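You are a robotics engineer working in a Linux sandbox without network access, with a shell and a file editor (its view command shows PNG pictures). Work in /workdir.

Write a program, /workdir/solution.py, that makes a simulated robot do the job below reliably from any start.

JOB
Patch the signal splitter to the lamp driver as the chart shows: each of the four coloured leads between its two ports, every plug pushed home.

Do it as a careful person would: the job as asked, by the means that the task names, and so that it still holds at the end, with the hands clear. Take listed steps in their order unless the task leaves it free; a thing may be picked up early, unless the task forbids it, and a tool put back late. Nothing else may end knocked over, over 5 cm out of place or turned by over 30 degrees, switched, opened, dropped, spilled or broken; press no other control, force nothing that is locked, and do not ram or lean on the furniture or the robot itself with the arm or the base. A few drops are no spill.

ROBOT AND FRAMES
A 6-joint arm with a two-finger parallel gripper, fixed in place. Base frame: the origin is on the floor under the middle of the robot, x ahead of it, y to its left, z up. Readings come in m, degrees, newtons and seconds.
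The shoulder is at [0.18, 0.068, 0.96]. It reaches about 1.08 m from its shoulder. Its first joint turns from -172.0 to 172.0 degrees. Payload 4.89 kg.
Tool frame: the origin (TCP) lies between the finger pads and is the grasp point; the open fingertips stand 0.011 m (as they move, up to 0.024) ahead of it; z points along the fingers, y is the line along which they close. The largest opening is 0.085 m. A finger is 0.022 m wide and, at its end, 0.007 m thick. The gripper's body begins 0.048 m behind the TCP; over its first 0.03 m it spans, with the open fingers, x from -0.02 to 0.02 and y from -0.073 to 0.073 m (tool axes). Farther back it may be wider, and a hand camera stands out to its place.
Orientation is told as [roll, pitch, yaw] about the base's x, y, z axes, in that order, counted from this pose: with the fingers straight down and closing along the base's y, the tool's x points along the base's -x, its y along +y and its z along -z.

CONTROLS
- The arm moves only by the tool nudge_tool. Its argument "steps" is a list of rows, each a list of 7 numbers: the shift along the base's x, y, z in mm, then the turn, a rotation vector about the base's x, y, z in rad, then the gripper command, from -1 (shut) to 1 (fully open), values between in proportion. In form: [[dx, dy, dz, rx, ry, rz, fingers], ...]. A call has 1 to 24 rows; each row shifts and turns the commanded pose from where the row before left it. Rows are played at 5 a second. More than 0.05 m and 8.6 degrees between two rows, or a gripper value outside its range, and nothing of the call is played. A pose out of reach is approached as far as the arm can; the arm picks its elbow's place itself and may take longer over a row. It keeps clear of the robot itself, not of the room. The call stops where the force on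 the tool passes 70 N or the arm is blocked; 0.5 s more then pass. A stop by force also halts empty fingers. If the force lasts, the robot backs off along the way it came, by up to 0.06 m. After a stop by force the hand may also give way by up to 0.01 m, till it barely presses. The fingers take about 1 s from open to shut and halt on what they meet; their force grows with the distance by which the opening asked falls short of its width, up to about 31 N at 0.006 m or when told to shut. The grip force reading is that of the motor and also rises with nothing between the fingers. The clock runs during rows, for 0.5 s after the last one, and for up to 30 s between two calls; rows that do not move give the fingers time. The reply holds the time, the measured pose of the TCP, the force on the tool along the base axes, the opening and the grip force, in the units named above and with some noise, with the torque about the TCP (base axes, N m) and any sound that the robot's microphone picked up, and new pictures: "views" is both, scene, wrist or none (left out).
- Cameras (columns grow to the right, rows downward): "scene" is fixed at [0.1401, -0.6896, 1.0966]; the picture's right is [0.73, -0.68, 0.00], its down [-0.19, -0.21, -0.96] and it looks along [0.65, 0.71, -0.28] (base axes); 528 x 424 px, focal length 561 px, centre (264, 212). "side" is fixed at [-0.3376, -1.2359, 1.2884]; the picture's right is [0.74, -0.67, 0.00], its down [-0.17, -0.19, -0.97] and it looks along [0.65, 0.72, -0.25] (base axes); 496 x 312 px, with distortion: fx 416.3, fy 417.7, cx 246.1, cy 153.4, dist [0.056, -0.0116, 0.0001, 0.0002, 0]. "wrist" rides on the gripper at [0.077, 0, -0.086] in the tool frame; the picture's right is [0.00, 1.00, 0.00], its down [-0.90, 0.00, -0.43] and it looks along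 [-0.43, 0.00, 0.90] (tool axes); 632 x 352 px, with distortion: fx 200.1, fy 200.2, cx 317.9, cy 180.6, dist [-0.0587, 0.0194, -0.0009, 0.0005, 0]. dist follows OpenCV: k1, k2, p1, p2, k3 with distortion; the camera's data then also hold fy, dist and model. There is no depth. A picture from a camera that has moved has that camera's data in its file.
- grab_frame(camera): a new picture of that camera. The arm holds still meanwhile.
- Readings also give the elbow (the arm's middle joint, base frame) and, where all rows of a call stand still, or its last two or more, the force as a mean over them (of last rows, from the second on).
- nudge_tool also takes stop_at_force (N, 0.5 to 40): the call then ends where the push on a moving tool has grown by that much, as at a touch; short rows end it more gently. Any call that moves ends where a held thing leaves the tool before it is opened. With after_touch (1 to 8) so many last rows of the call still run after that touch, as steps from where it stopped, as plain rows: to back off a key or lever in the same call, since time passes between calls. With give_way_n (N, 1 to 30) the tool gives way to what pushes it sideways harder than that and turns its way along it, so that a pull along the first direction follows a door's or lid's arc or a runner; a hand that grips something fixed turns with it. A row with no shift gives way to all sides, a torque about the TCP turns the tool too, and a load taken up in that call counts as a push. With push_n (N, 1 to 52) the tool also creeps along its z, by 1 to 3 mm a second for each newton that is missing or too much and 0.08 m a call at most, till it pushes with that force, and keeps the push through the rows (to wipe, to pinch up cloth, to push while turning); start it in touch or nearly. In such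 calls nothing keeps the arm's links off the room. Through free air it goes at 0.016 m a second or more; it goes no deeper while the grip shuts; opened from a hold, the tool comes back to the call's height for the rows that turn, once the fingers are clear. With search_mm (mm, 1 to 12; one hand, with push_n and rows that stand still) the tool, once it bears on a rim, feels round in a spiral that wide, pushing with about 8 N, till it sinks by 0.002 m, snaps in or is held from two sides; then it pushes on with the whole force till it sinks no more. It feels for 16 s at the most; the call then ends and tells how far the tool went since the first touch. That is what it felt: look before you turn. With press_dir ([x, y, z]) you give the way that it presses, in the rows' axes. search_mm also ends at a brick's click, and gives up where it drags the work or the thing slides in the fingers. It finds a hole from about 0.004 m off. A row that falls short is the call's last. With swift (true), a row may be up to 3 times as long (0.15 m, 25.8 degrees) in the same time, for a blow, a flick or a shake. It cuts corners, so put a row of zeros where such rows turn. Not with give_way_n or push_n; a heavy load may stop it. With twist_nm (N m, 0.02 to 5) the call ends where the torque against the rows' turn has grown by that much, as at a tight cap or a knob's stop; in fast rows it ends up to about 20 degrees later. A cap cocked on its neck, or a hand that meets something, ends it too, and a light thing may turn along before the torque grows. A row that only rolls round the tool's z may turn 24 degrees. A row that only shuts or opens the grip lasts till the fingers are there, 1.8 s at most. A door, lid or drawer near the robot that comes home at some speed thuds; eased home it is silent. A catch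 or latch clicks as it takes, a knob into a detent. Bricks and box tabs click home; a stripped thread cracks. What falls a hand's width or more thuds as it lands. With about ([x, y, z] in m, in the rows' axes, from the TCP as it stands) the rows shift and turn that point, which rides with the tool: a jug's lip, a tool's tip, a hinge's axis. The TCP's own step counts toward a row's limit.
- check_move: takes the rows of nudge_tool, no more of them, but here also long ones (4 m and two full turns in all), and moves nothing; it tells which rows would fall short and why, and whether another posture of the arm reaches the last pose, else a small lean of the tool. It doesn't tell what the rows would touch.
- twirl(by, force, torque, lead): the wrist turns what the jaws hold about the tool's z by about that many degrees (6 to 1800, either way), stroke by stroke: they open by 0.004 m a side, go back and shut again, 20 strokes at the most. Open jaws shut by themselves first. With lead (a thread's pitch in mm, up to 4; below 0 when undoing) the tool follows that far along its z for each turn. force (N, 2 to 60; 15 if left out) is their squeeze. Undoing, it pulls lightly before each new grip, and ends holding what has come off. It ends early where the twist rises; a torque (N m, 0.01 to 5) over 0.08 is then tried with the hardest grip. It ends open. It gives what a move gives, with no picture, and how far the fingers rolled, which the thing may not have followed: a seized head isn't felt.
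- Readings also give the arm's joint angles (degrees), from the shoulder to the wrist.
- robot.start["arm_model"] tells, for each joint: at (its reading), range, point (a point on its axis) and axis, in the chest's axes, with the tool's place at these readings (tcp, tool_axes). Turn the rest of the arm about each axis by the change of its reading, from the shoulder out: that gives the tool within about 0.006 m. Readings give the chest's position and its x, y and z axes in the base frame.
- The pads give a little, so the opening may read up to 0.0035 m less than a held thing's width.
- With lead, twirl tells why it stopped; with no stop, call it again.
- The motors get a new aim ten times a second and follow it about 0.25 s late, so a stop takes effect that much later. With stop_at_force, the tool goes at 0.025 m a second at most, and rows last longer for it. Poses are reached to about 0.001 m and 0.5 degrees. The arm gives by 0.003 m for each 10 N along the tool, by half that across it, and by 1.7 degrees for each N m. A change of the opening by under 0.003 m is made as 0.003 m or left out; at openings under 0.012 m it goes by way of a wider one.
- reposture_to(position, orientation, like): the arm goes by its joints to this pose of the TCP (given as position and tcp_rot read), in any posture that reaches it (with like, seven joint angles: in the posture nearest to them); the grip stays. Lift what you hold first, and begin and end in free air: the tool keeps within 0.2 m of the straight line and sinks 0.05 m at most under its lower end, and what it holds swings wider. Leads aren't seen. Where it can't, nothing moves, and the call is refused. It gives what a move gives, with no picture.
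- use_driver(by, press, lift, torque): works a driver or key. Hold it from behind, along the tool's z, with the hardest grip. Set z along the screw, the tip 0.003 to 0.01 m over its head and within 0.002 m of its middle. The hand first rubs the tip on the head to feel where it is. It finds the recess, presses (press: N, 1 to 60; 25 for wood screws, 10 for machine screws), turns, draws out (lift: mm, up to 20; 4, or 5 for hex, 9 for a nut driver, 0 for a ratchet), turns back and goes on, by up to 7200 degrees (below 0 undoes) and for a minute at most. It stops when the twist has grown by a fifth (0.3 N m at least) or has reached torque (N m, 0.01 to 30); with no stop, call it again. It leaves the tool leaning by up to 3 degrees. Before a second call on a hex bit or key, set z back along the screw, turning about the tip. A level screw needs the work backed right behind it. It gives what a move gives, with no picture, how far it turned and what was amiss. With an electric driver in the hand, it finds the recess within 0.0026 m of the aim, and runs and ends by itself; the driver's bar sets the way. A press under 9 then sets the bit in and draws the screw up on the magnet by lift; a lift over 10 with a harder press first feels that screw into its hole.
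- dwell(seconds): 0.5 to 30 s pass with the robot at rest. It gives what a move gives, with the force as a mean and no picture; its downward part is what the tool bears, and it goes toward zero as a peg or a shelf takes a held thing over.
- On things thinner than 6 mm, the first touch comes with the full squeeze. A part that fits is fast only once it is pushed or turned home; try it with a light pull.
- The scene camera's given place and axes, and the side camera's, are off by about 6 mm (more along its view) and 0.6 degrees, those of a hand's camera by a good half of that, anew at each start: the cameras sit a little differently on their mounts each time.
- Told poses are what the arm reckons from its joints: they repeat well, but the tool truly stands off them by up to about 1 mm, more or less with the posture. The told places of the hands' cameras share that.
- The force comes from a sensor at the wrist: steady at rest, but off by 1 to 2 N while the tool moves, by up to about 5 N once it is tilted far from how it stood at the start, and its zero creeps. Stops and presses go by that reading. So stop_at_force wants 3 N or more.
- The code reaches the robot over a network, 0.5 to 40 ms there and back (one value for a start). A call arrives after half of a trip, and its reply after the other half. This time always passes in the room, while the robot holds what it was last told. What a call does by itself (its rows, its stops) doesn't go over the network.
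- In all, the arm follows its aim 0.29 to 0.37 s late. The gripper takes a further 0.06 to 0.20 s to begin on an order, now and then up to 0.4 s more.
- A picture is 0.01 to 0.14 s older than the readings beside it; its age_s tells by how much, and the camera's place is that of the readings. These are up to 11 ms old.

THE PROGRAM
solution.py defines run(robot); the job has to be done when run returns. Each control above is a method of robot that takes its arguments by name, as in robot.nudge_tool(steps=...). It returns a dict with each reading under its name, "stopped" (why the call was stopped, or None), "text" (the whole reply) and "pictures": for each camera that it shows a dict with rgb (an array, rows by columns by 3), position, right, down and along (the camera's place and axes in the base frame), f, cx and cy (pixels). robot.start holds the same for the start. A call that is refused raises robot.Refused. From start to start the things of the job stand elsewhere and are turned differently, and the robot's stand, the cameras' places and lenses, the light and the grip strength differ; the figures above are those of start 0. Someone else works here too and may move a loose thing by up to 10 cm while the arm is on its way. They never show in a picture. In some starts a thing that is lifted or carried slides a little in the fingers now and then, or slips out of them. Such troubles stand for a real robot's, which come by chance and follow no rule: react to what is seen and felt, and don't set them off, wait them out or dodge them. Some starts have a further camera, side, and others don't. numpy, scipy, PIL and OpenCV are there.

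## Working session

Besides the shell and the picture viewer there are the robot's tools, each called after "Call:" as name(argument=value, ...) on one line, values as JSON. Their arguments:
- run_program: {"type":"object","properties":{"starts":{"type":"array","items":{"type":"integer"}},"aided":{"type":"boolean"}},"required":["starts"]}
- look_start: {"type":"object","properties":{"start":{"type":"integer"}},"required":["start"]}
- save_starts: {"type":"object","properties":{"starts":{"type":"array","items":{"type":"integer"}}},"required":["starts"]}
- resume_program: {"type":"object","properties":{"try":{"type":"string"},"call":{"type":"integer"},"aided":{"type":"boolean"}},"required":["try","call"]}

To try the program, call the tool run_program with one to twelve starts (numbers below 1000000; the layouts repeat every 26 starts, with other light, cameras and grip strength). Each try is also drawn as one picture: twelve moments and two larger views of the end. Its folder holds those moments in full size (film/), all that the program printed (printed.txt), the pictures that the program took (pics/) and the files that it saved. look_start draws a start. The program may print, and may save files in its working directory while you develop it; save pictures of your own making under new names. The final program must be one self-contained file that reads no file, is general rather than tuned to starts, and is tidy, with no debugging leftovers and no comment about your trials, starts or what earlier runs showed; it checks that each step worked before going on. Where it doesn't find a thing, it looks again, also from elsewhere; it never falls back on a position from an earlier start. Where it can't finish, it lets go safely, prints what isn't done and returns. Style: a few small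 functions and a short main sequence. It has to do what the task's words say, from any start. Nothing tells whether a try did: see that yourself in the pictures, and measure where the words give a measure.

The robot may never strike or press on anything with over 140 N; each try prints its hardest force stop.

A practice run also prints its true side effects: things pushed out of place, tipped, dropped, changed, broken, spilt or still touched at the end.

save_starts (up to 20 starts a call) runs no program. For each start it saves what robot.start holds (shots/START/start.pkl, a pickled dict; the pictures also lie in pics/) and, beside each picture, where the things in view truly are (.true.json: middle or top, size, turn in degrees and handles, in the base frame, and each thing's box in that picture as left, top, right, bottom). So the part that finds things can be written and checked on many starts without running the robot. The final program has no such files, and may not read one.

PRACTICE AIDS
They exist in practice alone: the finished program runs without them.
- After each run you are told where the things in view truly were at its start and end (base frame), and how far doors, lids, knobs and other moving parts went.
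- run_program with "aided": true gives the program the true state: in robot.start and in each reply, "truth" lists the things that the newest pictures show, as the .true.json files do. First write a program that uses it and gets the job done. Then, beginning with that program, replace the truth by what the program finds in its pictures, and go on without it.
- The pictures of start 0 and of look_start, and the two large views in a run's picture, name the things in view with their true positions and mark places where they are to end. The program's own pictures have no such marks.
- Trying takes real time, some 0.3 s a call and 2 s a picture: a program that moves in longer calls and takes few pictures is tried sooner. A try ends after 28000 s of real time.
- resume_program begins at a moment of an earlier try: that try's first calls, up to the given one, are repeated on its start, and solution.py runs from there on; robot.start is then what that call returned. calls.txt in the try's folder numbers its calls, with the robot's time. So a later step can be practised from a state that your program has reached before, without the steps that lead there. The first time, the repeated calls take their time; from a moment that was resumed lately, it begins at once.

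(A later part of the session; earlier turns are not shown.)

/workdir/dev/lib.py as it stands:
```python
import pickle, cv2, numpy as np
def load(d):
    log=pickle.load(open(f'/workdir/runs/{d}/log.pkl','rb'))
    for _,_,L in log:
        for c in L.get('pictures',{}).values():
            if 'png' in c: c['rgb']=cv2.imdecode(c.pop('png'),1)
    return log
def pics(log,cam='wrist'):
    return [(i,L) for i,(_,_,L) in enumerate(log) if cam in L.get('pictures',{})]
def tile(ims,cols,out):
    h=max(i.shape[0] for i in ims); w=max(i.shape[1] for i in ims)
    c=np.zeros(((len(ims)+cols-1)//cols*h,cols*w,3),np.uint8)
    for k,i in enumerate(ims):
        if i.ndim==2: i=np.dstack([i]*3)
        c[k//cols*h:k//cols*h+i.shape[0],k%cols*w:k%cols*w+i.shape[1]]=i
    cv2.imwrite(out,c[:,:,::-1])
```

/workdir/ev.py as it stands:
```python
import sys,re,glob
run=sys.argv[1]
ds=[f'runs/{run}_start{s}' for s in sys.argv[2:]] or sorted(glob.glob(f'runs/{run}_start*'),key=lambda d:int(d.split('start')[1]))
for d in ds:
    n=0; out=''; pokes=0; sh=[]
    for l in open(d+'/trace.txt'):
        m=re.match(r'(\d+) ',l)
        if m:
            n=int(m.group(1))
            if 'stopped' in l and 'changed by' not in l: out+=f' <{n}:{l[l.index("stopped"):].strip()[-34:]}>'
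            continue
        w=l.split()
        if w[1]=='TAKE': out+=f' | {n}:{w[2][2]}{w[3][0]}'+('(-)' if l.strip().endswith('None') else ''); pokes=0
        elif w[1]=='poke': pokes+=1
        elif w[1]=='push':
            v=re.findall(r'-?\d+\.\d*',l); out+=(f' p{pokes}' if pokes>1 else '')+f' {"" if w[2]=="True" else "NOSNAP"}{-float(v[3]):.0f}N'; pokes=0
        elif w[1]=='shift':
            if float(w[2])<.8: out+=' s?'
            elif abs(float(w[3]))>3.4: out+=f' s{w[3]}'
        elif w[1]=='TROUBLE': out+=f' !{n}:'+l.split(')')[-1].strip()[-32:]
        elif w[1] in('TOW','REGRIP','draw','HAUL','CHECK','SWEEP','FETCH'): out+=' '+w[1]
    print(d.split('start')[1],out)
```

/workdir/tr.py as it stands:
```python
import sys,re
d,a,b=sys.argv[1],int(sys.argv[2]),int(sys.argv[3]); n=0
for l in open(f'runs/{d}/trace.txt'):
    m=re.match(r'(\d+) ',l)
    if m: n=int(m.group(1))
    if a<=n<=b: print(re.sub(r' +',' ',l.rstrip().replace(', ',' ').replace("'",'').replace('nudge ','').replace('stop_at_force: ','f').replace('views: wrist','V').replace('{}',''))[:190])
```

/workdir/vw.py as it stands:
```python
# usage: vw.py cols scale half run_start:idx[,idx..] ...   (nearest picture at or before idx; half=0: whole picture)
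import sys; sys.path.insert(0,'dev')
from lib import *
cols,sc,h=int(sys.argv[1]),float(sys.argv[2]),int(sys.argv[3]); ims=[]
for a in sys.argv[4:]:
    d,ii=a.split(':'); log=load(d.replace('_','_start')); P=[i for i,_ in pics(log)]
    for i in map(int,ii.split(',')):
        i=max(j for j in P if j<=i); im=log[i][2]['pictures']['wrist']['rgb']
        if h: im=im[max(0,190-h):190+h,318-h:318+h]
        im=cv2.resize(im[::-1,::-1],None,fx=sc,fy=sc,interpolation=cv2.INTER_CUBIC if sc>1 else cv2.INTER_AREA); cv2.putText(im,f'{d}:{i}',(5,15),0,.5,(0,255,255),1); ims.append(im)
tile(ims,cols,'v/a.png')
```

Call:
run_program(starts=[77,90,81,83,102,85,87,80,93,89,84,79])

```text
start 77: the program ran to its end; ended at 971 s after 359 calls; force stops 0; side effects: none; picture: runs/019_start77/film.png
truly, at the start (base frame, m): blue patch lead middle [0.754, -0.137, 0.723]; blue plug middle [0.698, 0.132, 0.728], turned 12.0 degrees; blue plug middle [0.81, -0.407, 0.728], turned -168.0 degrees; red patch lead middle [0.84, 0.101, 0.723]; red plug middle [0.786, 0.371, 0.728], turned 11.0 degrees; red plug middle [0.893, -0.168, 0.728], turned -168.0 degrees; green patch lead middle [0.842, -0.1, 0.723]; green plug middle [0.83, 0.175, 0.728], turned 2.0 degrees; green plug middle [0.855, -0.375, 0.728], turned -177.0 degrees; yellow patch lead middle [0.886, 0.008, 0.723]; yellow plug middle [0.907, 0.282, 0.728], turned -5.0 degrees; yellow plug middle [0.864, -0.266, 0.728], turned 175.0 degrees
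truly, at the end (base frame, m): blue patch lead middle [0.794, -0.058, 0.734]; blue plug middle [0.91, 0.109, 0.754], turned -90.0 degrees; blue plug middle [0.91, -0.213, 0.754], turned -90.0 degrees; red patch lead middle [0.81, 0.013, 0.745]; red plug middle [0.91, 0.213, 0.754], turned 90.0 degrees; red plug middle [0.91, -0.161, 0.754], turned 90.0 degrees; green patch lead middle [0.764, -0.018, 0.734]; green plug middle [0.91, 0.057, 0.754], turned -90.0 degrees; green plug middle [0.91, -0.109, 0.754], turned -90.0 degrees; yellow patch lead middle [0.815, 0.057, 0.749]; yellow plug middle [0.91, 0.161, 0.754], turned -89.0 degrees; yellow plug middle [0.91, -0.057, 0.754], turned -90.0 degrees; patch chart middle [1.147, 0.02, 0.877], turned -92.0 degrees
Trying again: the yellow cord is no longer free where it was.
Trying again: the blue plug would not go home.
Trying again: there is no room to take the blue lead.
Trying again: the lead caught on something.
All four leads are patched.

start 90: the program ran to its end; ended at 980 s after 330 calls; force stops 0; side effects: none; picture: runs/019_start90/film.png
truly, at the start (base frame, m): blue patch lead middle [0.745, 0.049, 0.723]; blue plug middle [0.795, 0.32, 0.728], turned -11.0 degrees; blue plug middle [0.695, -0.221, 0.728], turned 169.0 degrees; red patch lead middle [0.747, -0.114, 0.724]; red plug middle [0.681, 0.15, 0.728], turned 24.0 degrees; red plug middle [0.76, -0.388, 0.728], turned 179.0 degrees; green patch lead middle [0.888, -0.167, 0.723]; green plug middle [0.877, 0.108, 0.728], turned 2.0 degrees; green plug middle [0.899, -0.442, 0.728], turned -178.0 degrees; yellow patch lead middle [0.874, -0.036, 0.723]; yellow plug middle [0.904, 0.237, 0.728], turned -6.0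 degrees; yellow plug middle [0.843, -0.309, 0.728], turned 174.0 degrees
truly, at the end (base frame, m): blue patch lead middle [0.794, -0.086, 0.734]; blue plug middle [0.91, 0.059, 0.754], turned -90.0 degrees; blue plug middle [0.91, -0.263, 0.754], turned -90.0 degrees; red patch lead middle [0.801, -0.029, 0.732]; red plug middle [0.91, 0.163, 0.754], turned -90.0 degrees; red plug middle [0.91, -0.211, 0.754], turned -90.0 degrees; green patch lead middle [0.764, -0.07, 0.737]; green plug middle [0.91, 0.007, 0.754], turned -90.0 degrees; green plug middle [0.91, -0.159, 0.754], turned -90.0 degrees; yellow patch lead middle [0.774, -0.027, 0.735]; yellow plug middle [0.91, 0.111, 0.754], turned -90.0 degrees; yellow plug middle [0.91, -0.107, 0.754], turned -90.0 degrees; patch chart middle [1.177, -0.058, 0.877], turned -71.0 degrees
Trying again: the fingers met something on the way down.
Trying again: the fingers met something on the way down.
Trying again: the fingers met something on the way down.
Trying again: the fingers met something on the way down.
Trying again: the fingers met something on the way down.
Trying again: the fingers met something on the way down.
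All four leads are patched.

start 81: the program ran to its end; ended at 1018 s after 345 calls; force stops 0; side effects: none; picture: runs/019_start81/film.png
truly, at the start (base frame, m): blue patch lead middle [0.591, 0.01, 0.723]; blue plug middle [0.596, 0.285, 0.728], turned -1.0 degrees; blue plug middle [0.586, -0.265, 0.728], turned 179.0 degrees; red patch lead middle [0.631, -0.142, 0.723]; red plug middle [0.651, 0.133, 0.728], turned -4.0 degrees; red plug middle [0.611, -0.416, 0.728], turned 176.0 degrees; green patch lead middle [0.794, -0.221, 0.725]; green plug middle [0.81, 0.053, 0.728], turned -4.0 degrees; green plug middle [0.772, -0.495, 0.728], turned 175.0 degrees; yellow patch lead middle [0.794, -0.124, 0.724]; yellow plug middle [0.803, 0.15, 0.728], turned -8.0 degrees; yellow plug middle [0.828, -0.395, 0.728], turned -167.0 degrees
truly, at the end (base frame, m): blue patch lead middle [0.685, -0.139, 0.74]; blue plug middle [0.81, 0.009, 0.754], turned -90.0 degrees; blue plug middle [0.81, -0.313, 0.754], turned -91.0 degrees; red patch lead middle [0.706, -0.087, 0.736]; red plug middle [0.81, 0.113, 0.754], turned -90.0 degrees; red plug middle [0.81, -0.261, 0.754], turned -90.0 degrees; green patch lead middle [0.666, -0.12, 0.739]; green plug middle [0.81, -0.043, 0.754], turned 91.0 degrees; green plug middle [0.81, -0.209, 0.754], turned -90.0 degrees; yellow patch lead middle [0.667, -0.044, 0.735]; yellow plug middle [0.81, 0.061, 0.754], turned -90.0 degrees; yellow plug middle [0.81, -0.157, 0.754], turned -90.0 degrees
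Trying again: the fingers met something on the way down.
All four leads are patched.

start 83: the program ran to its end; ended at 786 s after 293 calls; force stops 0; side effects: none; picture: runs/019_start83/film.png
truly, at the start (base frame, m): blue patch lead middle [0.54, -0.072, 0.724]; blue plug middle [0.588, 0.198, 0.728], turned -8.0 degrees; blue plug middle [0.505, -0.343, 0.728], turned 179.0 degrees; red patch lead middle [0.531, -0.146, 0.723]; red plug middle [0.531, 0.117, 0.728], turned -18.0 degrees; red plug middle [0.559, -0.413, 0.728], turned 172.0 degrees; green patch lead middle [0.659, -0.243, 0.724]; green plug middle [0.707, 0.026, 0.728], turned -7.0 degrees; green plug middle [0.628, -0.516, 0.728], turned 176.0 degrees; yellow patch lead middle [0.672, -0.053, 0.723]; yellow plug middle [0.652, 0.219, 0.728], turned 3.0 degrees; yellow plug middle [0.688, -0.324, 0.728], turned 177.0 degrees
truly, at the end (base frame, m): blue patch lead middle [0.587, -0.193, 0.733]; blue plug middle [0.71, -0.041, 0.754], turned -90.0 degrees; blue plug middle [0.71, -0.363, 0.754], turned -90.0 degrees; red patch lead middle [0.6, -0.128, 0.737]; red plug middle [0.71, 0.063, 0.754], turned -90.0 degrees; red plug middle [0.71, -0.311, 0.754], turned -90.0 degrees; green patch lead middle [0.563, -0.168, 0.736]; green plug middle [0.71, -0.093, 0.754], turned -90.0 degrees; green plug middle [0.71, -0.259, 0.754], turned -90.0 degrees; yellow patch lead middle [0.576, -0.13, 0.736]; yellow plug middle [0.71, 0.011, 0.754], turned -90.0 degrees; yellow plug middle [0.71, -0.207, 0.754], turned -90.0 degrees
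Looking again: the chart could not be read.
Trying again: the plug slipped from the fingers.
All four leads are patched.

start 102: the program ran to its end; ended at 724 s after 254 calls; force stops 0; side effects: none; picture: runs/019_start102/film.png
truly, at the start (base frame, m): blue patch lead middle [0.558, 0.012, 0.723]; blue plug middle [0.552, 0.287, 0.728], turned 1.0 degrees; blue plug middle [0.564, -0.263, 0.728], turned -179.0 degrees; red patch lead middle [0.599, 0.002, 0.723]; red plug middle [0.594, 0.277, 0.728], turned 1.0 degrees; red plug middle [0.6, -0.273, 0.728], turned 178.0 degrees; green patch lead middle [0.719, -0.126, 0.724]; green plug middle [0.76, 0.143, 0.728], turned -10.0 degrees; green plug middle [0.658, -0.389, 0.728], turned 156.0 degrees; yellow patch lead middle [0.719, 0.034, 0.724]; yellow plug middle [0.762, 0.303, 0.728], turned -9.0 degrees; yellow plug middle [0.631, -0.221, 0.728], turned 148.0 degrees
truly, at the end (base frame, m): blue patch lead middle [0.638, -0.09, 0.739]; blue plug middle [0.76, 0.059, 0.754], turned -90.0 degrees; blue plug middle [0.76, -0.263, 0.754], turned -90.0 degrees; red patch lead middle [0.653, -0.034, 0.735]; red plug middle [0.76, 0.163, 0.754], turned -90.0 degrees; red plug middle [0.76, -0.211, 0.754], turned -90.0 degrees; green patch lead middle [0.613, -0.063, 0.734]; green plug middle [0.76, 0.007, 0.754], turned -90.0 degrees; green plug middle [0.76, -0.159, 0.754], turned -90.0 degrees; yellow patch lead middle [0.618, -0.007, 0.734]; yellow plug middle [0.76, 0.111, 0.754], turned -90.0 degrees; yellow plug middle [0.76, -0.107, 0.754], turned -90.0 degrees
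All four leads are patched.

start 85: the program ran to its end; ended at 743 s after 249 calls; force stops 0; side effects: none; picture: runs/019_start85/film.png
truly, at the start (base frame, m): blue patch lead middle [0.688, -0.133, 0.723]; blue plug middle [0.625, 0.132, 0.728], turned 24.0 degrees; blue plug middle [0.711, -0.407, 0.728], turned -177.0 degrees; red patch lead middle [0.702, 0.077, 0.723]; red plug middle [0.68, 0.35, 0.728], turned 3.0 degrees; red plug middle [0.778, -0.182, 0.728], turned -150.0 degrees; green patch lead middle [0.779, -0.141, 0.723]; green plug middle [0.764, 0.134, 0.728], turned 3.0 degrees; green plug middle [0.795, -0.415, 0.728], turned -177.0 degrees; yellow patch lead middle [0.827, -0.006, 0.723]; yellow plug middle [0.836, 0.269, 0.728], turned -2.0 degrees; yellow plug middle [0.818, -0.28, 0.728], turned 178.0 degrees
truly, at the end (base frame, m): blue patch lead middle [0.738, -0.089, 0.736]; blue plug middle [0.86, 0.059, 0.754], turned 90.0 degrees; blue plug middle [0.86, -0.263, 0.754], turned 90.0 degrees; red patch lead middle [0.753, -0.035, 0.741]; red plug middle [0.86, 0.163, 0.754], turned -90.0 degrees; red plug middle [0.86, -0.211, 0.754], turned -90.0 degrees; green patch lead middle [0.713, -0.074, 0.734]; green plug middle [0.86, 0.007, 0.754], turned -90.0 degrees; green plug middle [0.86, -0.159, 0.754], turned -90.0 degrees; yellow patch lead middle [0.723, -0.024, 0.734]; yellow plug middle [0.86, 0.111, 0.754], turned -90.0 degrees; yellow plug middle [0.86, -0.107, 0.754], turned -90.0 degrees
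All four leads are patched.

start 87: the program ran to its end; ended at 656 s after 247 calls; force stops 0; side effects: none; picture: runs/019_start87/film.png
truly, at the start (base frame, m): blue patch lead middle [0.633, -0.141, 0.723]; blue plug middle [0.61, 0.127, 0.728], turned -6.0 degrees; blue plug middle [0.691, -0.407, 0.728], turned -171.0 degrees; red patch lead middle [0.643, 0.043, 0.724]; red plug middle [0.642, 0.318, 0.728], turned 1.0 degrees; red plug middle [0.645, -0.23, 0.728], turned -175.0 degrees; green patch lead middle [0.765, -0.138, 0.724]; green plug middle [0.778, 0.137, 0.728], turned -5.0 degrees; green plug middle [0.769, -0.413, 0.728], turned -177.0 degrees; yellow patch lead middle [0.768, 0.015, 0.723]; yellow plug middle [0.755, 0.289, 0.728], turned 3.0 degrees; yellow plug middle [0.789, -0.258, 0.728], turned -174.0 degrees
truly, at the end (base frame, m): blue patch lead middle [0.685, -0.056, 0.734]; blue plug middle [0.81, 0.109, 0.754], turned -90.0 degrees; blue plug middle [0.81, -0.213, 0.754], turned -90.0 degrees; red patch lead middle [0.701, 0.025, 0.734]; red plug middle [0.81, 0.213, 0.754], turned -90.0 degrees; red plug middle [0.81, -0.161, 0.754], turned -90.0 degrees; green patch lead middle [0.663, -0.037, 0.737]; green plug middle [0.81, 0.057, 0.754], turned 90.0 degrees; green plug middle [0.81, -0.109, 0.754], turned 90.0 degrees; yellow patch lead middle [0.666, 0.052, 0.736]; yellow plug middle [0.81, 0.161, 0.754], turned -90.0 degrees; yellow plug middle [0.81, -0.057, 0.754], turned -90.0 degrees
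All four leads are patched.

start 80: the program ran to its end; ended at 829 s after 288 calls; force stops 0; side effects: none; picture: runs/019_start80/film.png
truly, at the start (base frame, m): blue patch lead middle [0.648, -0.031, 0.723]; blue plug middle [0.627, 0.243, 0.728], turned 4.0 degrees; blue plug middle [0.669, -0.305, 0.728], turned -176.0 degrees; red patch lead middle [0.694, 0.198, 0.723]; red plug middle [0.705, 0.472, 0.728], turned -2.0 degrees; red plug middle [0.684, -0.077, 0.728], turned 178.0 degrees; green patch lead middle [0.826, -0.064, 0.723]; green plug middle [0.856, 0.21, 0.728], turned -6.0 degrees; green plug middle [0.796, -0.337, 0.728], turned 174.0 degrees; yellow patch lead middle [0.811, 0.122, 0.723]; yellow plug middle [0.842, 0.396, 0.728], turned -7.0 degrees; yellow plug middle [0.78, -0.151, 0.728], turned 173.0 degrees
truly, at the end (base frame, m): blue patch lead middle [0.735, -0.003, 0.734]; blue plug middle [0.86, 0.159, 0.754], turned -90.0 degrees; blue plug middle [0.86, -0.163, 0.754], turned -90.0 degrees; red patch lead middle [0.747, 0.075, 0.742]; red plug middle [0.86, 0.263, 0.754], turned -90.0 degrees; red plug middle [0.86, -0.111, 0.754], turned -90.0 degrees; green patch lead middle [0.713, 0.028, 0.734]; green plug middle [0.86, 0.107, 0.754], turned -90.0 degrees; green plug middle [0.86, -0.059, 0.754], turned -90.0 degrees; yellow patch lead middle [0.759, 0.034, 0.744]; yellow plug middle [0.86, 0.211, 0.754], turned -90.0 degrees; yellow plug middle [0.86, -0.007, 0.754], turned -90.0 degrees; patch chart middle [1.115, -0.01, 0.877], turned -75.0 degrees
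Trying again: a yellow plug could not be made out.
Trying again: the lead caught on something.
All four leads are patched.

start 93: the program ran to its end; ended at 757 s after 278 calls; force stops 0; side effects: none; picture: runs/019_start93/film.png
truly, at the start (base frame, m): blue patch lead middle [0.647, -0.041, 0.723]; blue plug middle [0.655, 0.234, 0.728], turned -2.0 degrees; blue plug middle [0.638, -0.315, 0.728], turned 178.0 degrees; red patch lead middle [0.72, 0.024, 0.723]; red plug middle [0.761, 0.296, 0.728], turned -9.0 degrees; red plug middle [0.679, -0.248, 0.728], turned 171.0 degrees; green patch lead middle [0.856, -0.182, 0.723]; green plug middle [0.853, 0.093, 0.728], turned 1.0 degrees; green plug middle [0.863, -0.457, 0.728], turned -179.0 degrees; yellow patch lead middle [0.818, -0.017, 0.723]; yellow plug middle [0.811, 0.258, 0.728], turned 1.0 degrees; yellow plug middle [0.824, -0.292, 0.728], turned -179.0 degrees
truly, at the end (base frame, m): blue patch lead middle [0.742, -0.085, 0.734]; blue plug middle [0.86, 0.059, 0.754], turned -90.0 degrees; blue plug middle [0.86, -0.263, 0.754], turned -90.0 degrees; red patch lead middle [0.748, -0.027, 0.742]; red plug middle [0.86, 0.163, 0.754], turned -90.0 degrees; red plug middle [0.86, -0.211, 0.754], turned -91.0 degrees; green patch lead middle [0.717, -0.085, 0.734]; green plug middle [0.86, 0.007, 0.754], turned -90.0 degrees; green plug middle [0.86, -0.159, 0.754], turned -90.0 degrees; yellow patch lead middle [0.721, -0.016, 0.736]; yellow plug middle [0.86, 0.111, 0.754], turned -90.0 degrees; yellow plug middle [0.86, -0.107, 0.754], turned -90.0 degrees
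All four leads are patched.

start 89: the program ran to its end; ended at 681 s after 244 calls; force stops 0; side effects: none; picture: runs/019_start89/film.png
truly, at the start (base frame, m): blue patch lead middle [0.651, 0.059, 0.723]; blue plug middle [0.651, 0.334, 0.728], turned 0.0 degrees; blue plug middle [0.652, -0.216, 0.728], turned 180.0 degrees; red patch lead middle [0.701, 0.078, 0.723]; red plug middle [0.687, 0.353, 0.728], turned 3.0 degrees; red plug middle [0.716, -0.196, 0.728], turned -177.0 degrees; green patch lead middle [0.743, -0.097, 0.724]; green plug middle [0.661, 0.164, 0.728], turned 16.0 degrees; green plug middle [0.79, -0.366, 0.728], turned -180.0 degrees; yellow patch lead middle [0.778, 0.1, 0.724]; yellow plug middle [0.804, 0.373, 0.728], turned -4.0 degrees; yellow plug middle [0.756, -0.173, 0.728], turned -177.0 degrees
truly, at the end (base frame, m): blue patch lead middle [0.742, -0.039, 0.733]; blue plug middle [0.86, 0.109, 0.754], turned -90.0 degrees; blue plug middle [0.86, -0.213, 0.754], turned -90.0 degrees; red patch lead middle [0.749, 0.026, 0.736]; red plug middle [0.86, 0.213, 0.754], turned -90.0 degrees; red plug middle [0.86, -0.161, 0.754], turned -90.0 degrees; green patch lead middle [0.713, -0.015, 0.736]; green plug middle [0.86, 0.057, 0.754], turned -90.0 degrees; green plug middle [0.86, -0.109, 0.754], turned -90.0 degrees; yellow patch lead middle [0.722, 0.028, 0.734]; yellow plug middle [0.86, 0.161, 0.754], turned -90.0 degrees; yellow plug middle [0.86, -0.057, 0.754], turned -90.0 degrees
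All four leads are patched.

start 84: the program ran to its end; ended at 644 s after 242 calls; force stops 0; side effects: none; picture: runs/019_start84/film.png
truly, at the start (base frame, m): blue patch lead middle [0.632, -0.052, 0.723]; blue plug middle [0.62, 0.223, 0.728], turned 2.0 degrees; blue plug middle [0.644, -0.327, 0.728], turned -178.0 degrees; red patch lead middle [0.721, 0.127, 0.723]; red plug middle [0.725, 0.402, 0.728], turned -1.0 degrees; red plug middle [0.719, -0.148, 0.728], turned 179.0 degrees; green patch lead middle [0.843, 0.09, 0.724]; green plug middle [0.86, 0.363, 0.728], turned -4.0 degrees; green plug middle [0.826, -0.184, 0.728], turned 178.0 degrees; yellow patch lead middle [0.852, -0.078, 0.725]; yellow plug middle [0.829, 0.196, 0.728], turned 9.0 degrees; yellow plug middle [0.855, -0.353, 0.728], turned 177.0 degrees
truly, at the end (base frame, m): blue patch lead middle [0.737, -0.045, 0.733]; blue plug middle [0.86, 0.109, 0.754], turned -90.0 degrees; blue plug middle [0.86, -0.213, 0.754], turned -90.0 degrees; red patch lead middle [0.747, 0.028, 0.737]; red plug middle [0.86, 0.213, 0.754], turned -90.0 degrees; red plug middle [0.86, -0.161, 0.754], turned -90.0 degrees; green patch lead middle [0.717, -0.027, 0.746]; green plug middle [0.86, 0.057, 0.754], turned -90.0 degrees; green plug middle [0.86, -0.109, 0.754], turned -90.0 degrees; yellow patch lead middle [0.725, 0.019, 0.741]; yellow plug middle [0.86, 0.161, 0.754], turned -90.0 degrees; yellow plug middle [0.86, -0.057, 0.754], turned -90.0 degrees
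All four leads are patched.

start 79: the program ran to its end; ended at 757 s after 258 calls; force stops 0; side effects: none; picture: runs/019_start79/film.png
truly, at the start (base frame, m): blue patch lead middle [0.519, -0.055, 0.723]; blue plug middle [0.503, 0.216, 0.728], turned -9.0 degrees; blue plug middle [0.563, -0.324, 0.728], turned -173.0 degrees; red patch lead middle [0.536, 0.087, 0.727]; red plug middle [0.515, 0.357, 0.728], turned 4.0 degrees; red plug middle [0.647, -0.149, 0.73], turned -135.0 degrees; green patch lead middle [0.668, 0.152, 0.724]; green plug middle [0.732, 0.419, 0.728], turned -12.0 degrees; green plug middle [0.605, -0.115, 0.728], turned 166.0 degrees; yellow patch lead middle [0.68, 0.163, 0.724]; yellow plug middle [0.677, 0.433, 0.728], turned -10.0 degrees; yellow plug middle [0.687, -0.108, 0.728], turned 173.0 degrees
truly, at the end (base frame, m): blue patch lead middle [0.583, -0.003, 0.738]; blue plug middle [0.71, 0.159, 0.754], turned -90.0 degrees; blue plug middle [0.71, -0.163, 0.754], turned -90.0 degrees; red patch lead middle [0.6, 0.075, 0.734]; red plug middle [0.71, 0.263, 0.754], turned -90.0 degrees; red plug middle [0.71, -0.111, 0.754], turned -90.0 degrees; green patch lead middle [0.565, 0.036, 0.734]; green plug middle [0.71, 0.107, 0.754], turned -90.0 degrees; green plug middle [0.71, -0.059, 0.754], turned -90.0 degrees; yellow patch lead middle [0.566, 0.103, 0.735]; yellow plug middle [0.71, 0.211, 0.754], turned -90.0 degrees; yellow plug middle [0.71, -0.007, 0.754], turned -90.0 degrees
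All four leads are patched.
```

```bash
cd /workdir && cp dev/p4.py dev/p4_v19.txt && mkdir -p dev/v19 && cp dev/p?.py dev/v19/ && python3 ev.py 019 | cut -c1-1100
```

```text
77  FETCH | 28:g1 14N | 50:g0(-) TOW | 62:g0 17N | 86:y1 SWEEP 22N | 116:y0(-) !117:d is no longer free where it was | 120:y0(-) HAUL SWEEP 16N | 155:y0 13N | 179:r0 SWEEP 14N | 213:r1 13N | 234:b1 9N | 254:b0 draw NOSNAP34N REGRIP NOSNAP52N !302:the blue plug would not go home | 309:b0(-) !309:is no room to take the blue lead | 312:b0 draw !317:the lead caught on something | 324:b0 p3 16N CHECK
79  FETCH FETCH | 40:y0 SWEEP 18N | 75:y1 14N | 98:g0 SWEEP 18N | 133:g1 9N | 156:r0 12N | 176:r1 15N | 197:b1 SWEEP 14N | 230:b0 14N CHECK
80  FETCH FETCH | 40:g1 SWEEP 16N | 74:g0 10N | 97:y0 SWEEP 12N | 130:y1(-) !130:ellow plug could not be made out | 133:y1 p3 13N | 164:b0 12N | 184:b1 12N | 204:r0 12N | 225:r1(-) TOW | 238:r1 draw !246:the lead caught on something | 253:r1 p3 13N CHECK
81  FETCH FETCH FETCH | 52:y1 SWEEP s-4.5 18N | 85:y0 9N | 109:g1 SWEEP 15N | 138:g0(-) TOW | 151:g0(-) HAUL SWEEP 10N | 184:g0 12N | 208:b1 14N | 228:b0(-) TOW !231:rs met something on the way down | 235:b0(-) HAUL SWEEP 19N | 272:b0 18N | 295:r1 14N | 318:r0 s-3.7 16N CHECK
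83  FETCH | 41:g1 SWEEP 11N | 75:g0 draw p3 21N | 109:y0 SWEEP 23N | 147:y1 s-3.7 <164: thing left the tool; the commande> !165:he plug slipped from the fingers | 170:y1 draw 9N | 194:b1 18N | 215:b0 20N | 242:r0 23N | 265:r1 16N CHECK
84  FETCH FETCH | 41:g0 SWEEP 13N | 76:g1 s-3.5 22N | 102:y1 11N | 124:y0 draw 13N | 148:b1 s-3.5 20N | 169:b0 25N | 192:r0 13N | 213:r1 22N CHECK
85  FETCH | 28:y0 SWEEP 14N | 60:y1 16N | 84:g1 SWEEP 15N | 118:g0 12N | 142:r0 SWEEP 10N | 175:r1 p3 12N | 203:b1 11N | 222:b0 13N CHECK
87  FETCH | 28:y0 SWEEP 12N | 61:y1 22N | 87:g0 draw 22N | 111:g1 11N | 135:b1 9N FETCH | 167:b0(-) TOW | 179:b0 draw 10N | 201:r0 9N | 220:r1 s-3.5 14N CHECK
89  FETCH FETCH FETCH | 52:y0 15N | 73:y1 12N | 96:g1 SWEEP 16N | 130:g0 10N | 153:b1 11N | 173:b0 12N | 195:r0 17N | 216:r1 17N CHECK
90  FETCH FETCH | 40:y1 SWEEP 10N | 74:y0(-) TOW !77:rs met something on the way down | 81:y0(-) HAUL SWEEP 10N | 117:y0(-) TOW !120:rs met something on the way down | 124:b1 15N | 144:b0 !146:rs met something on the way down | 150:b0 !152:rs met something on the way down | 156:b0 TOW !159:rs met something on the way down | 163:y0 15N | 187:b0 !189:rs met something on the way down | 193:g1(-) TOW | 205:g1 SWEEP 16N | 238:g0 9N | 262:b0 12N | 284:r0 9N | 303:r1 14N CHECK
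93  FETCH FETCH | 40:g1 SWEEP s-4.2 20N | 75:g0(-) TOW | 88:g0 draw 14N | 113:y0 SWEEP s-4.7 p2 14N | 148:y1 p3 16N | 180:b1 18N | 201:b0 s-4.2 20N | 226:r1 25N | 249:r0 s-4.5 22N CHECK
102  FETCH FETCH | 40:y0 SWEEP p2 15N | 77:y1 17N | 103:g1 12N | 125:g0 14N | 149:b0 SWEEP p2 9N | 185:b1 12N | 206:r1 12N | 226:r0 14N CHECK
```

```bash
cd /workdir && python3 vw.py 3 0.67 0 019_90:15,39,73,74,75,116,117,118,143,144,157,187
```

```text
(no output)
```

View /workdir/v/a.png

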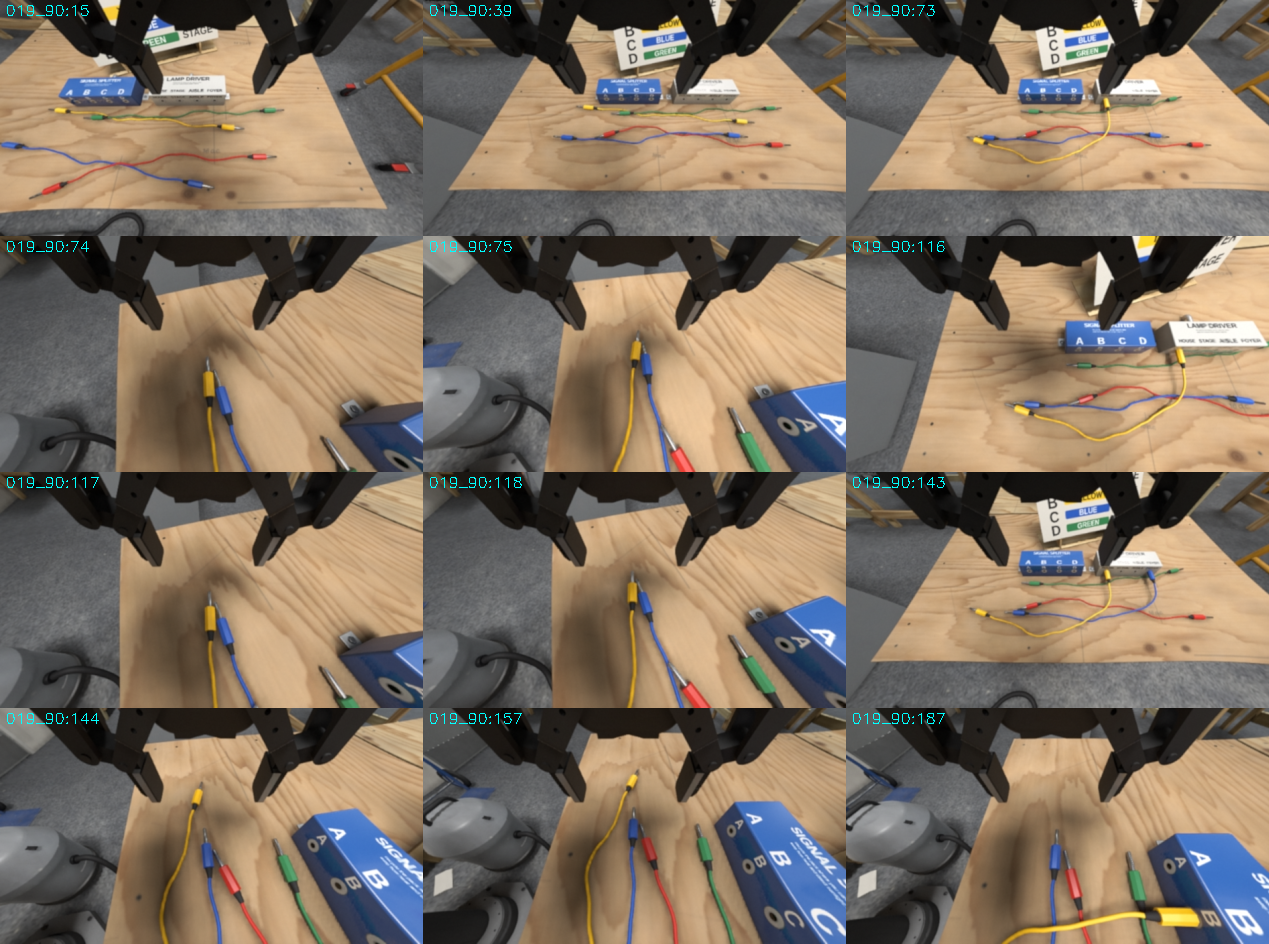

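```bash
cd /workdir && for r in "74 77" "117 120" "144 146" "156 159" "187 189"; do python3 tr.py 019_start90 $r | cut -c1-170; done
```

```text
74 11 [ 67.4 257.3 -200.3] g1.00 {V} -> 236.5 [0.7831 0.3276 0.8413] [0.1 -8.1 70.0] [-0.1 -0.1 0.0] [0.02 -0.03 -0.01] 0.0852 0.1
 # TAKE (yellow 0) Spot(score=1.0760419368743896 place=array([0.7761 0.3086 0.7284]) yaw=70.0) None
75 4 [-20.8 -54.3 0.6] g1.00 {V} -> 238.9 [0.7626 0.2734 0.8421] [0.1 -7.7 79.7] [-0.1 0.2 -0.2] [-0.02 -0.03 -0.02] 0.0852 0.0
 # TOW (yellow 0) [0.7761 0.3086 0.7284] [0.7595 0.2553 0.7444] [0.13 0. 0. ]
76 5 [ -3.1 -18.1 -16.7] g-0.39 -> 240.6 [0.7592 0.2553 0.8249] [-0.2 -0.3 77.8] [-0.1 0.1 0.5] [-0.02 -0.02 0.0] 0.026 0.0
77 17 [ 0.3 0. -80.5] g-0.39 {f6} -> 244.8 [0.7596 0.2548 0.7502] [0.4 0.0 77.8] [-0.7 -0.9 1.1] [0.07 -0.09 -0.01] 0.026 0.1 stopped in row 17: the force on the tool cha
 # TROUBLE (yellow 0) the fingers met something on the way down
117 11 [ -97.1 101.6 -140.5] g1.00 {V} -> 380.8 [0.78 0.3231 0.8418] [0.1 -7.8 69.9] [-0.2 -0.2 -0.4] [0.04 -0.05 0.0] 0.0848 0.0
 # TAKE (yellow 0) Spot(score=1.079257845878601 place=array([0.7762 0.3056 0.7284]) yaw=70.0) None
118 4 [-14.1 -42.3 0.1] g1.00 {V} -> 383.3 [0.7664 0.28 0.8421] [0.0 -8.1 71.5] [-0.3 -0.4 -0.3] [0.08 -0.07 -0.02] 0.0848 0.1
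 # TOW (yellow 0) [0.7762 0.3056 0.7284] [0.7601 0.2633 0.7444] [0.13 0. 0. ]
119 6 [ -6.3 -16.7 -16.7] g-0.39 -> 385.2 [0.7597 0.2637 0.8259] [0.0 0.1 70.6] [0.1 -0.2 -0.6] [0.03 0.0 -0.01] 0.026 0.0
120 17 [ 0.4 -0.4 -81.5] g-0.39 {f6} -> 389.0 [0.7599 0.2635 0.7571] [0.0 0.1 70.6] [-0.4 -0.9 0.4] [0.1 -0.02 0.0] 0.026 0.0 stopped in row 16: the force on the tool cha
 # TROUBLE (yellow 0) the fingers met something on the way down
144 12 [ 65.7 133.6 -200.1] g1.00 {V} -> 454.3 [0.7819 0.2042 0.842] [-0.1 -8.2 80.0] [-0.3 -0.3 -0.6] [0.07 -0.07 -0.02] 0.0852 0.0
 # TAKE (blue 0) Spot(score=1.0058687925338745 place=array([0.7771 0.1856 0.7284]) yaw=85.0) (0.008930558 8)
145 5 [ -5.6 -27.2 -16.6] g-0.39 -> 456.9 [0.7761 0.1769 0.8257] [0.1 -7.8 85.1] [-0.3 0.3 -0.6] [-0.02 -0.06 -0.02] 0.0264 0.1
146 16 [ 0.2 0.1 -78.5] g-0.39 {f6} -> 460.7 [0.7764 0.1772 0.7561] [-0.1 -8.2 84.6] [-1.0 0.7 0.6] [-0.05 -0.16 -0.03] 0.0264 0.1 stopped in row 16: the force on the too
 # TROUBLE (blue 0) the fingers met something on the way down
156 15 [ -92.7 460.6 -140.4] g1.00 {V} -> 502.0 [0.7767 0.2045 0.8411] [0.0 -7.9 90.0] [-0.3 -0.2 -0.6] [0.06 -0.07 -0.03] 0.0852 0.1
 # TAKE (blue 0) Spot(score=1.0013848543167114 place=array([0.7762 0.1856 0.7284]) yaw=85.0) (0.07534998 8)
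157 4 [ -3.4 -45.9 0.8] g1.00 {V} -> 504.4 [0.7732 0.1587 0.8422] [-0.2 -8.3 88.8] [-0.1 0.0 -0.4] [0.01 -0.03 -0.02] 0.0852 0.0
 # TOW (blue 0) [0.7762 0.1856 0.7284] [0.7726 0.139 0.7444] [-0.0104 -0.0591 0. ]
158 6 [ -0.6 -19.7 -16.8] g-0.39 -> 506.3 [0.7724 0.1389 0.8258] [-0.1 0.0 87.7] [-0.3 0.0 -0.2] [0.0 -0.05 0.0] 0.0264 0.1
159 17 [ 0.2 0.1 -81.4] g-0.39 {f6} -> 510.3 [0.7729 0.1384 0.7547] [0.2 0.5 87.7] [-0.3 -0.3 -0.2] [0.05 -0.06 -0.01] 0.0264 0.1 stopped in row 17: the force on the tool
 # TROUBLE (blue 0) the fingers met something on the way down
187 14 [ 60.2 376.2 -200.8] g1.00 {V} -> 591.8 [0.7754 0.2077 0.8421] [0.1 -7.8 90.3] [0.1 -0.1 -0.4] [0.03 0.01 -0.02] 0.0848 0.0
 # TAKE (blue 0) Spot(score=1.0002795457839966 place=array([0.7769 0.1856 0.7284]) yaw=85.0) (0.08378304 8)
188 5 [ 0.7 -30.7 -16.7] g-0.39 -> 594.3 [0.776 0.1766 0.8254] [0.0 -8.1 84.9] [-0.1 0.3 -0.2] [-0.02 -0.04 -0.02] 0.026 0.1
189 16 [ 0.1 0.4 -78.2] g-0.39 {f6} -> 598.1 [0.7767 0.1766 0.7555] [0.0 -8.1 85.0] [-0.1 0.2 0.5] [-0.01 -0.02 -0.01] 0.026 0.1 stopped in row 16: the force on the tool 
 # TROUBLE (blue 0) the fingers met something on the way down
```

```bash
cd /workdir && cat > dev/x4.py <<'E'
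import re,glob,numpy as np
np.set_printoptions(precision=3,suppress=True,linewidth=200)
for d in sorted(glob.glob('runs/01[59]_start*')):
    L=open(d+'/trace.txt').read().split('\n'); last=None
    for i,l in enumerate(L):
        if '# TAKE' in l: last=re.search(r"\('(\w+)', (\d)\)",l).groups()
        if '# HAUL' in l: last=(last[0],str(1-int(last[1])))
        if '# SWEEP' in l:
            P=[]; stopped=False
            for m in L[i+1:]:
                if m.startswith('   #'): break
                P.append(eval(re.search(r'-> [\d.]+ (\[.*?\])',m).group(1))); stopped|='stopped' in m
            P=np.array(P); top=P[P[:,2].argmax()]; port=P[-1]+[0.074,0,0]
            for m in L[i+1:]:
                if '# TAKE' in m:
                    e=re.search(r"\('(\w+)', (\d)\)",m).groups(); q=re.search(r'array\(\[(.*?)\]\), yaw=([\d.]+)',m)
                    if e[0]==last[0] and e[1]!=last[1] and q:
                        p=np.array(eval(q.group(1))); s=1 if last[1]=='1' else -1
                        print(d[5:].replace('start',''),last[0][0]+last[1],'STOP' if stopped else '    ','top d %.3f aside %.3f h %.2f'%(port[0]-top[0],s*(top[1]-port[1]),top[2]-.72),' land d %.3f aside %.3f yaw %d'%(port[0]-p[0],s*(p[1]-port[1]),s*((float(q.group(2))+180)%360-180)))
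                    break
E
python3 dev/x4.py; python3 vw.py 3 0.67 0 019_77:253,254,262,280,295,308,309,312,323
```

```text
015_51 r0      top d 0.107 aside 0.493 h 0.63  land d 0.143 aside 0.363 yaw 50
015_54 g1      top d 0.092 aside 0.499 h 0.63  land d 0.120 aside 0.412 yaw 55
015_55 g1      top d 0.094 aside 0.497 h 0.63  land d 0.124 aside 0.421 yaw 60
015_55 r0      top d 0.101 aside 0.507 h 0.63  land d 0.114 aside 0.412 yaw 65
015_55 y1 STOP top d 0.074 aside 0.000 h 0.40  land d 0.070 aside 0.007 yaw 0
015_57 y0      top d 0.109 aside 0.506 h 0.63  land d 0.126 aside 0.421 yaw 80
015_58 g0      top d 0.093 aside 0.507 h 0.64  land d 0.103 aside 0.431 yaw 65
015_58 y0      top d 0.103 aside 0.503 h 0.63  land d 0.134 aside 0.384 yaw 60
015_59 y0      top d 0.106 aside 0.505 h 0.64  land d 0.129 aside 0.403 yaw 55
015_59 g1      top d 0.093 aside 0.504 h 0.63  land d 0.127 aside 0.421 yaw 70
015_59 r0      top d 0.103 aside 0.496 h 0.63  land d 0.111 aside 0.406 yaw 60
015_61 g1      top d 0.093 aside 0.491 h 0.64  land d 0.136 aside 0.429 yaw 70
015_61 y0      top d 0.107 aside 0.502 h 0.62  land d 0.137 aside 0.398 yaw 125
015_64 y1      top d 0.110 aside 0.506 h 0.62  land d 0.145 aside 0.421 yaw 70
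015_67 g1      top d 0.094 aside 0.492 h 0.63  land d 0.139 aside 0.383 yaw 65
015_67 y0      top d 0.106 aside 0.496 h 0.63  land d 0.113 aside 0.416 yaw 75
015_75 y0      top d 0.107 aside 0.502 h 0.62  land d 0.147 aside 0.414 yaw 85
019_102 y0      top d 0.109 aside 0.495 h 0.64  land d 0.234 aside 0.417 yaw 120
019_102 b0      top d 0.109 aside 0.492 h 0.64  land d 0.122 aside 0.407 yaw 75
019_77 y1 STOP top d 0.095 aside 0.221 h 0.42  land d 0.055 aside -0.008 yaw 75
019_77 y1      top d 0.104 aside 0.497 h 0.63  land d 0.028 aside 0.343 yaw -25
019_77 r0      top d 0.108 aside 0.501 h 0.63  land d 0.114 aside 0.391 yaw 70
019_79 y0      top d 0.091 aside 0.498 h 0.63  land d 0.111 aside 0.385 yaw 45
019_79 g0      top d 0.092 aside 0.507 h 0.62  land d 0.095 aside 0.426 yaw 70
019_79 b1      top d 0.107 aside 0.505 h 0.62  land d 0.147 aside 0.397 yaw 50
019_80 g1      top d 0.093 aside 0.499 h 0.63  land d 0.117 aside 0.408 yaw 55
019_81 y1      top d 0.092 aside 0.494 h 0.62  land d 0.123 aside 0.413 yaw 80
019_81 g1 STOP top d 0.087 aside 0.278 h 0.48  land d 0.039 aside 0.085 yaw 0
019_81 g1      top d 0.103 aside 0.494 h 0.63  land d 0.118 aside 0.401 yaw 105
019_81 b1      top d 0.103 aside 0.496 h 0.63  land d 0.129 aside 0.408 yaw 55
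019_83 g1      top d 0.092 aside 0.505 h 0.63  land d 0.114 aside 0.407 yaw 50
019_83 y0      top d 0.109 aside 0.506 h 0.63  land d 0.147 aside 0.352 yaw 55
019_84 g0      top d 0.093 aside 0.507 h 0.64  land d 0.110 aside 0.441 yaw 80
019_85 y0      top d 0.107 aside 0.506 h 0.64  land d 0.140 aside 0.408 yaw 70
019_85 g1      top d 0.092 aside 0.506 h 0.63  land d 0.119 aside 0.426 yaw 70
019_85 r0      top d 0.108 aside 0.494 h 0.64  land d 0.134 aside 0.393 yaw 70
019_87 y0      top d 0.106 aside 0.503 h 0.62  land d 0.122 aside 0.434 yaw 80
019_89 g1      top d 0.092 aside 0.505 h 0.64  land d 0.104 aside 0.407 yaw 65
019_90 y1      top d 0.110 aside 0.506 h 0.62  land d 0.145 aside 0.416 yaw 70
019_90 y1      top d 0.104 aside 0.495 h 0.63  land d 0.147 aside 0.411 yaw 70
019_90 g1      top d 0.091 aside 0.497 h 0.62  land d 0.094 aside 0.411 yaw 60
019_93 g1      top d 0.092 aside 0.493 h 0.63  land d 0.131 aside 0.400 yaw 75
019_93 y0      top d 0.107 aside 0.494 h 0.63  land d 0.118 aside 0.404 yaw 70
```

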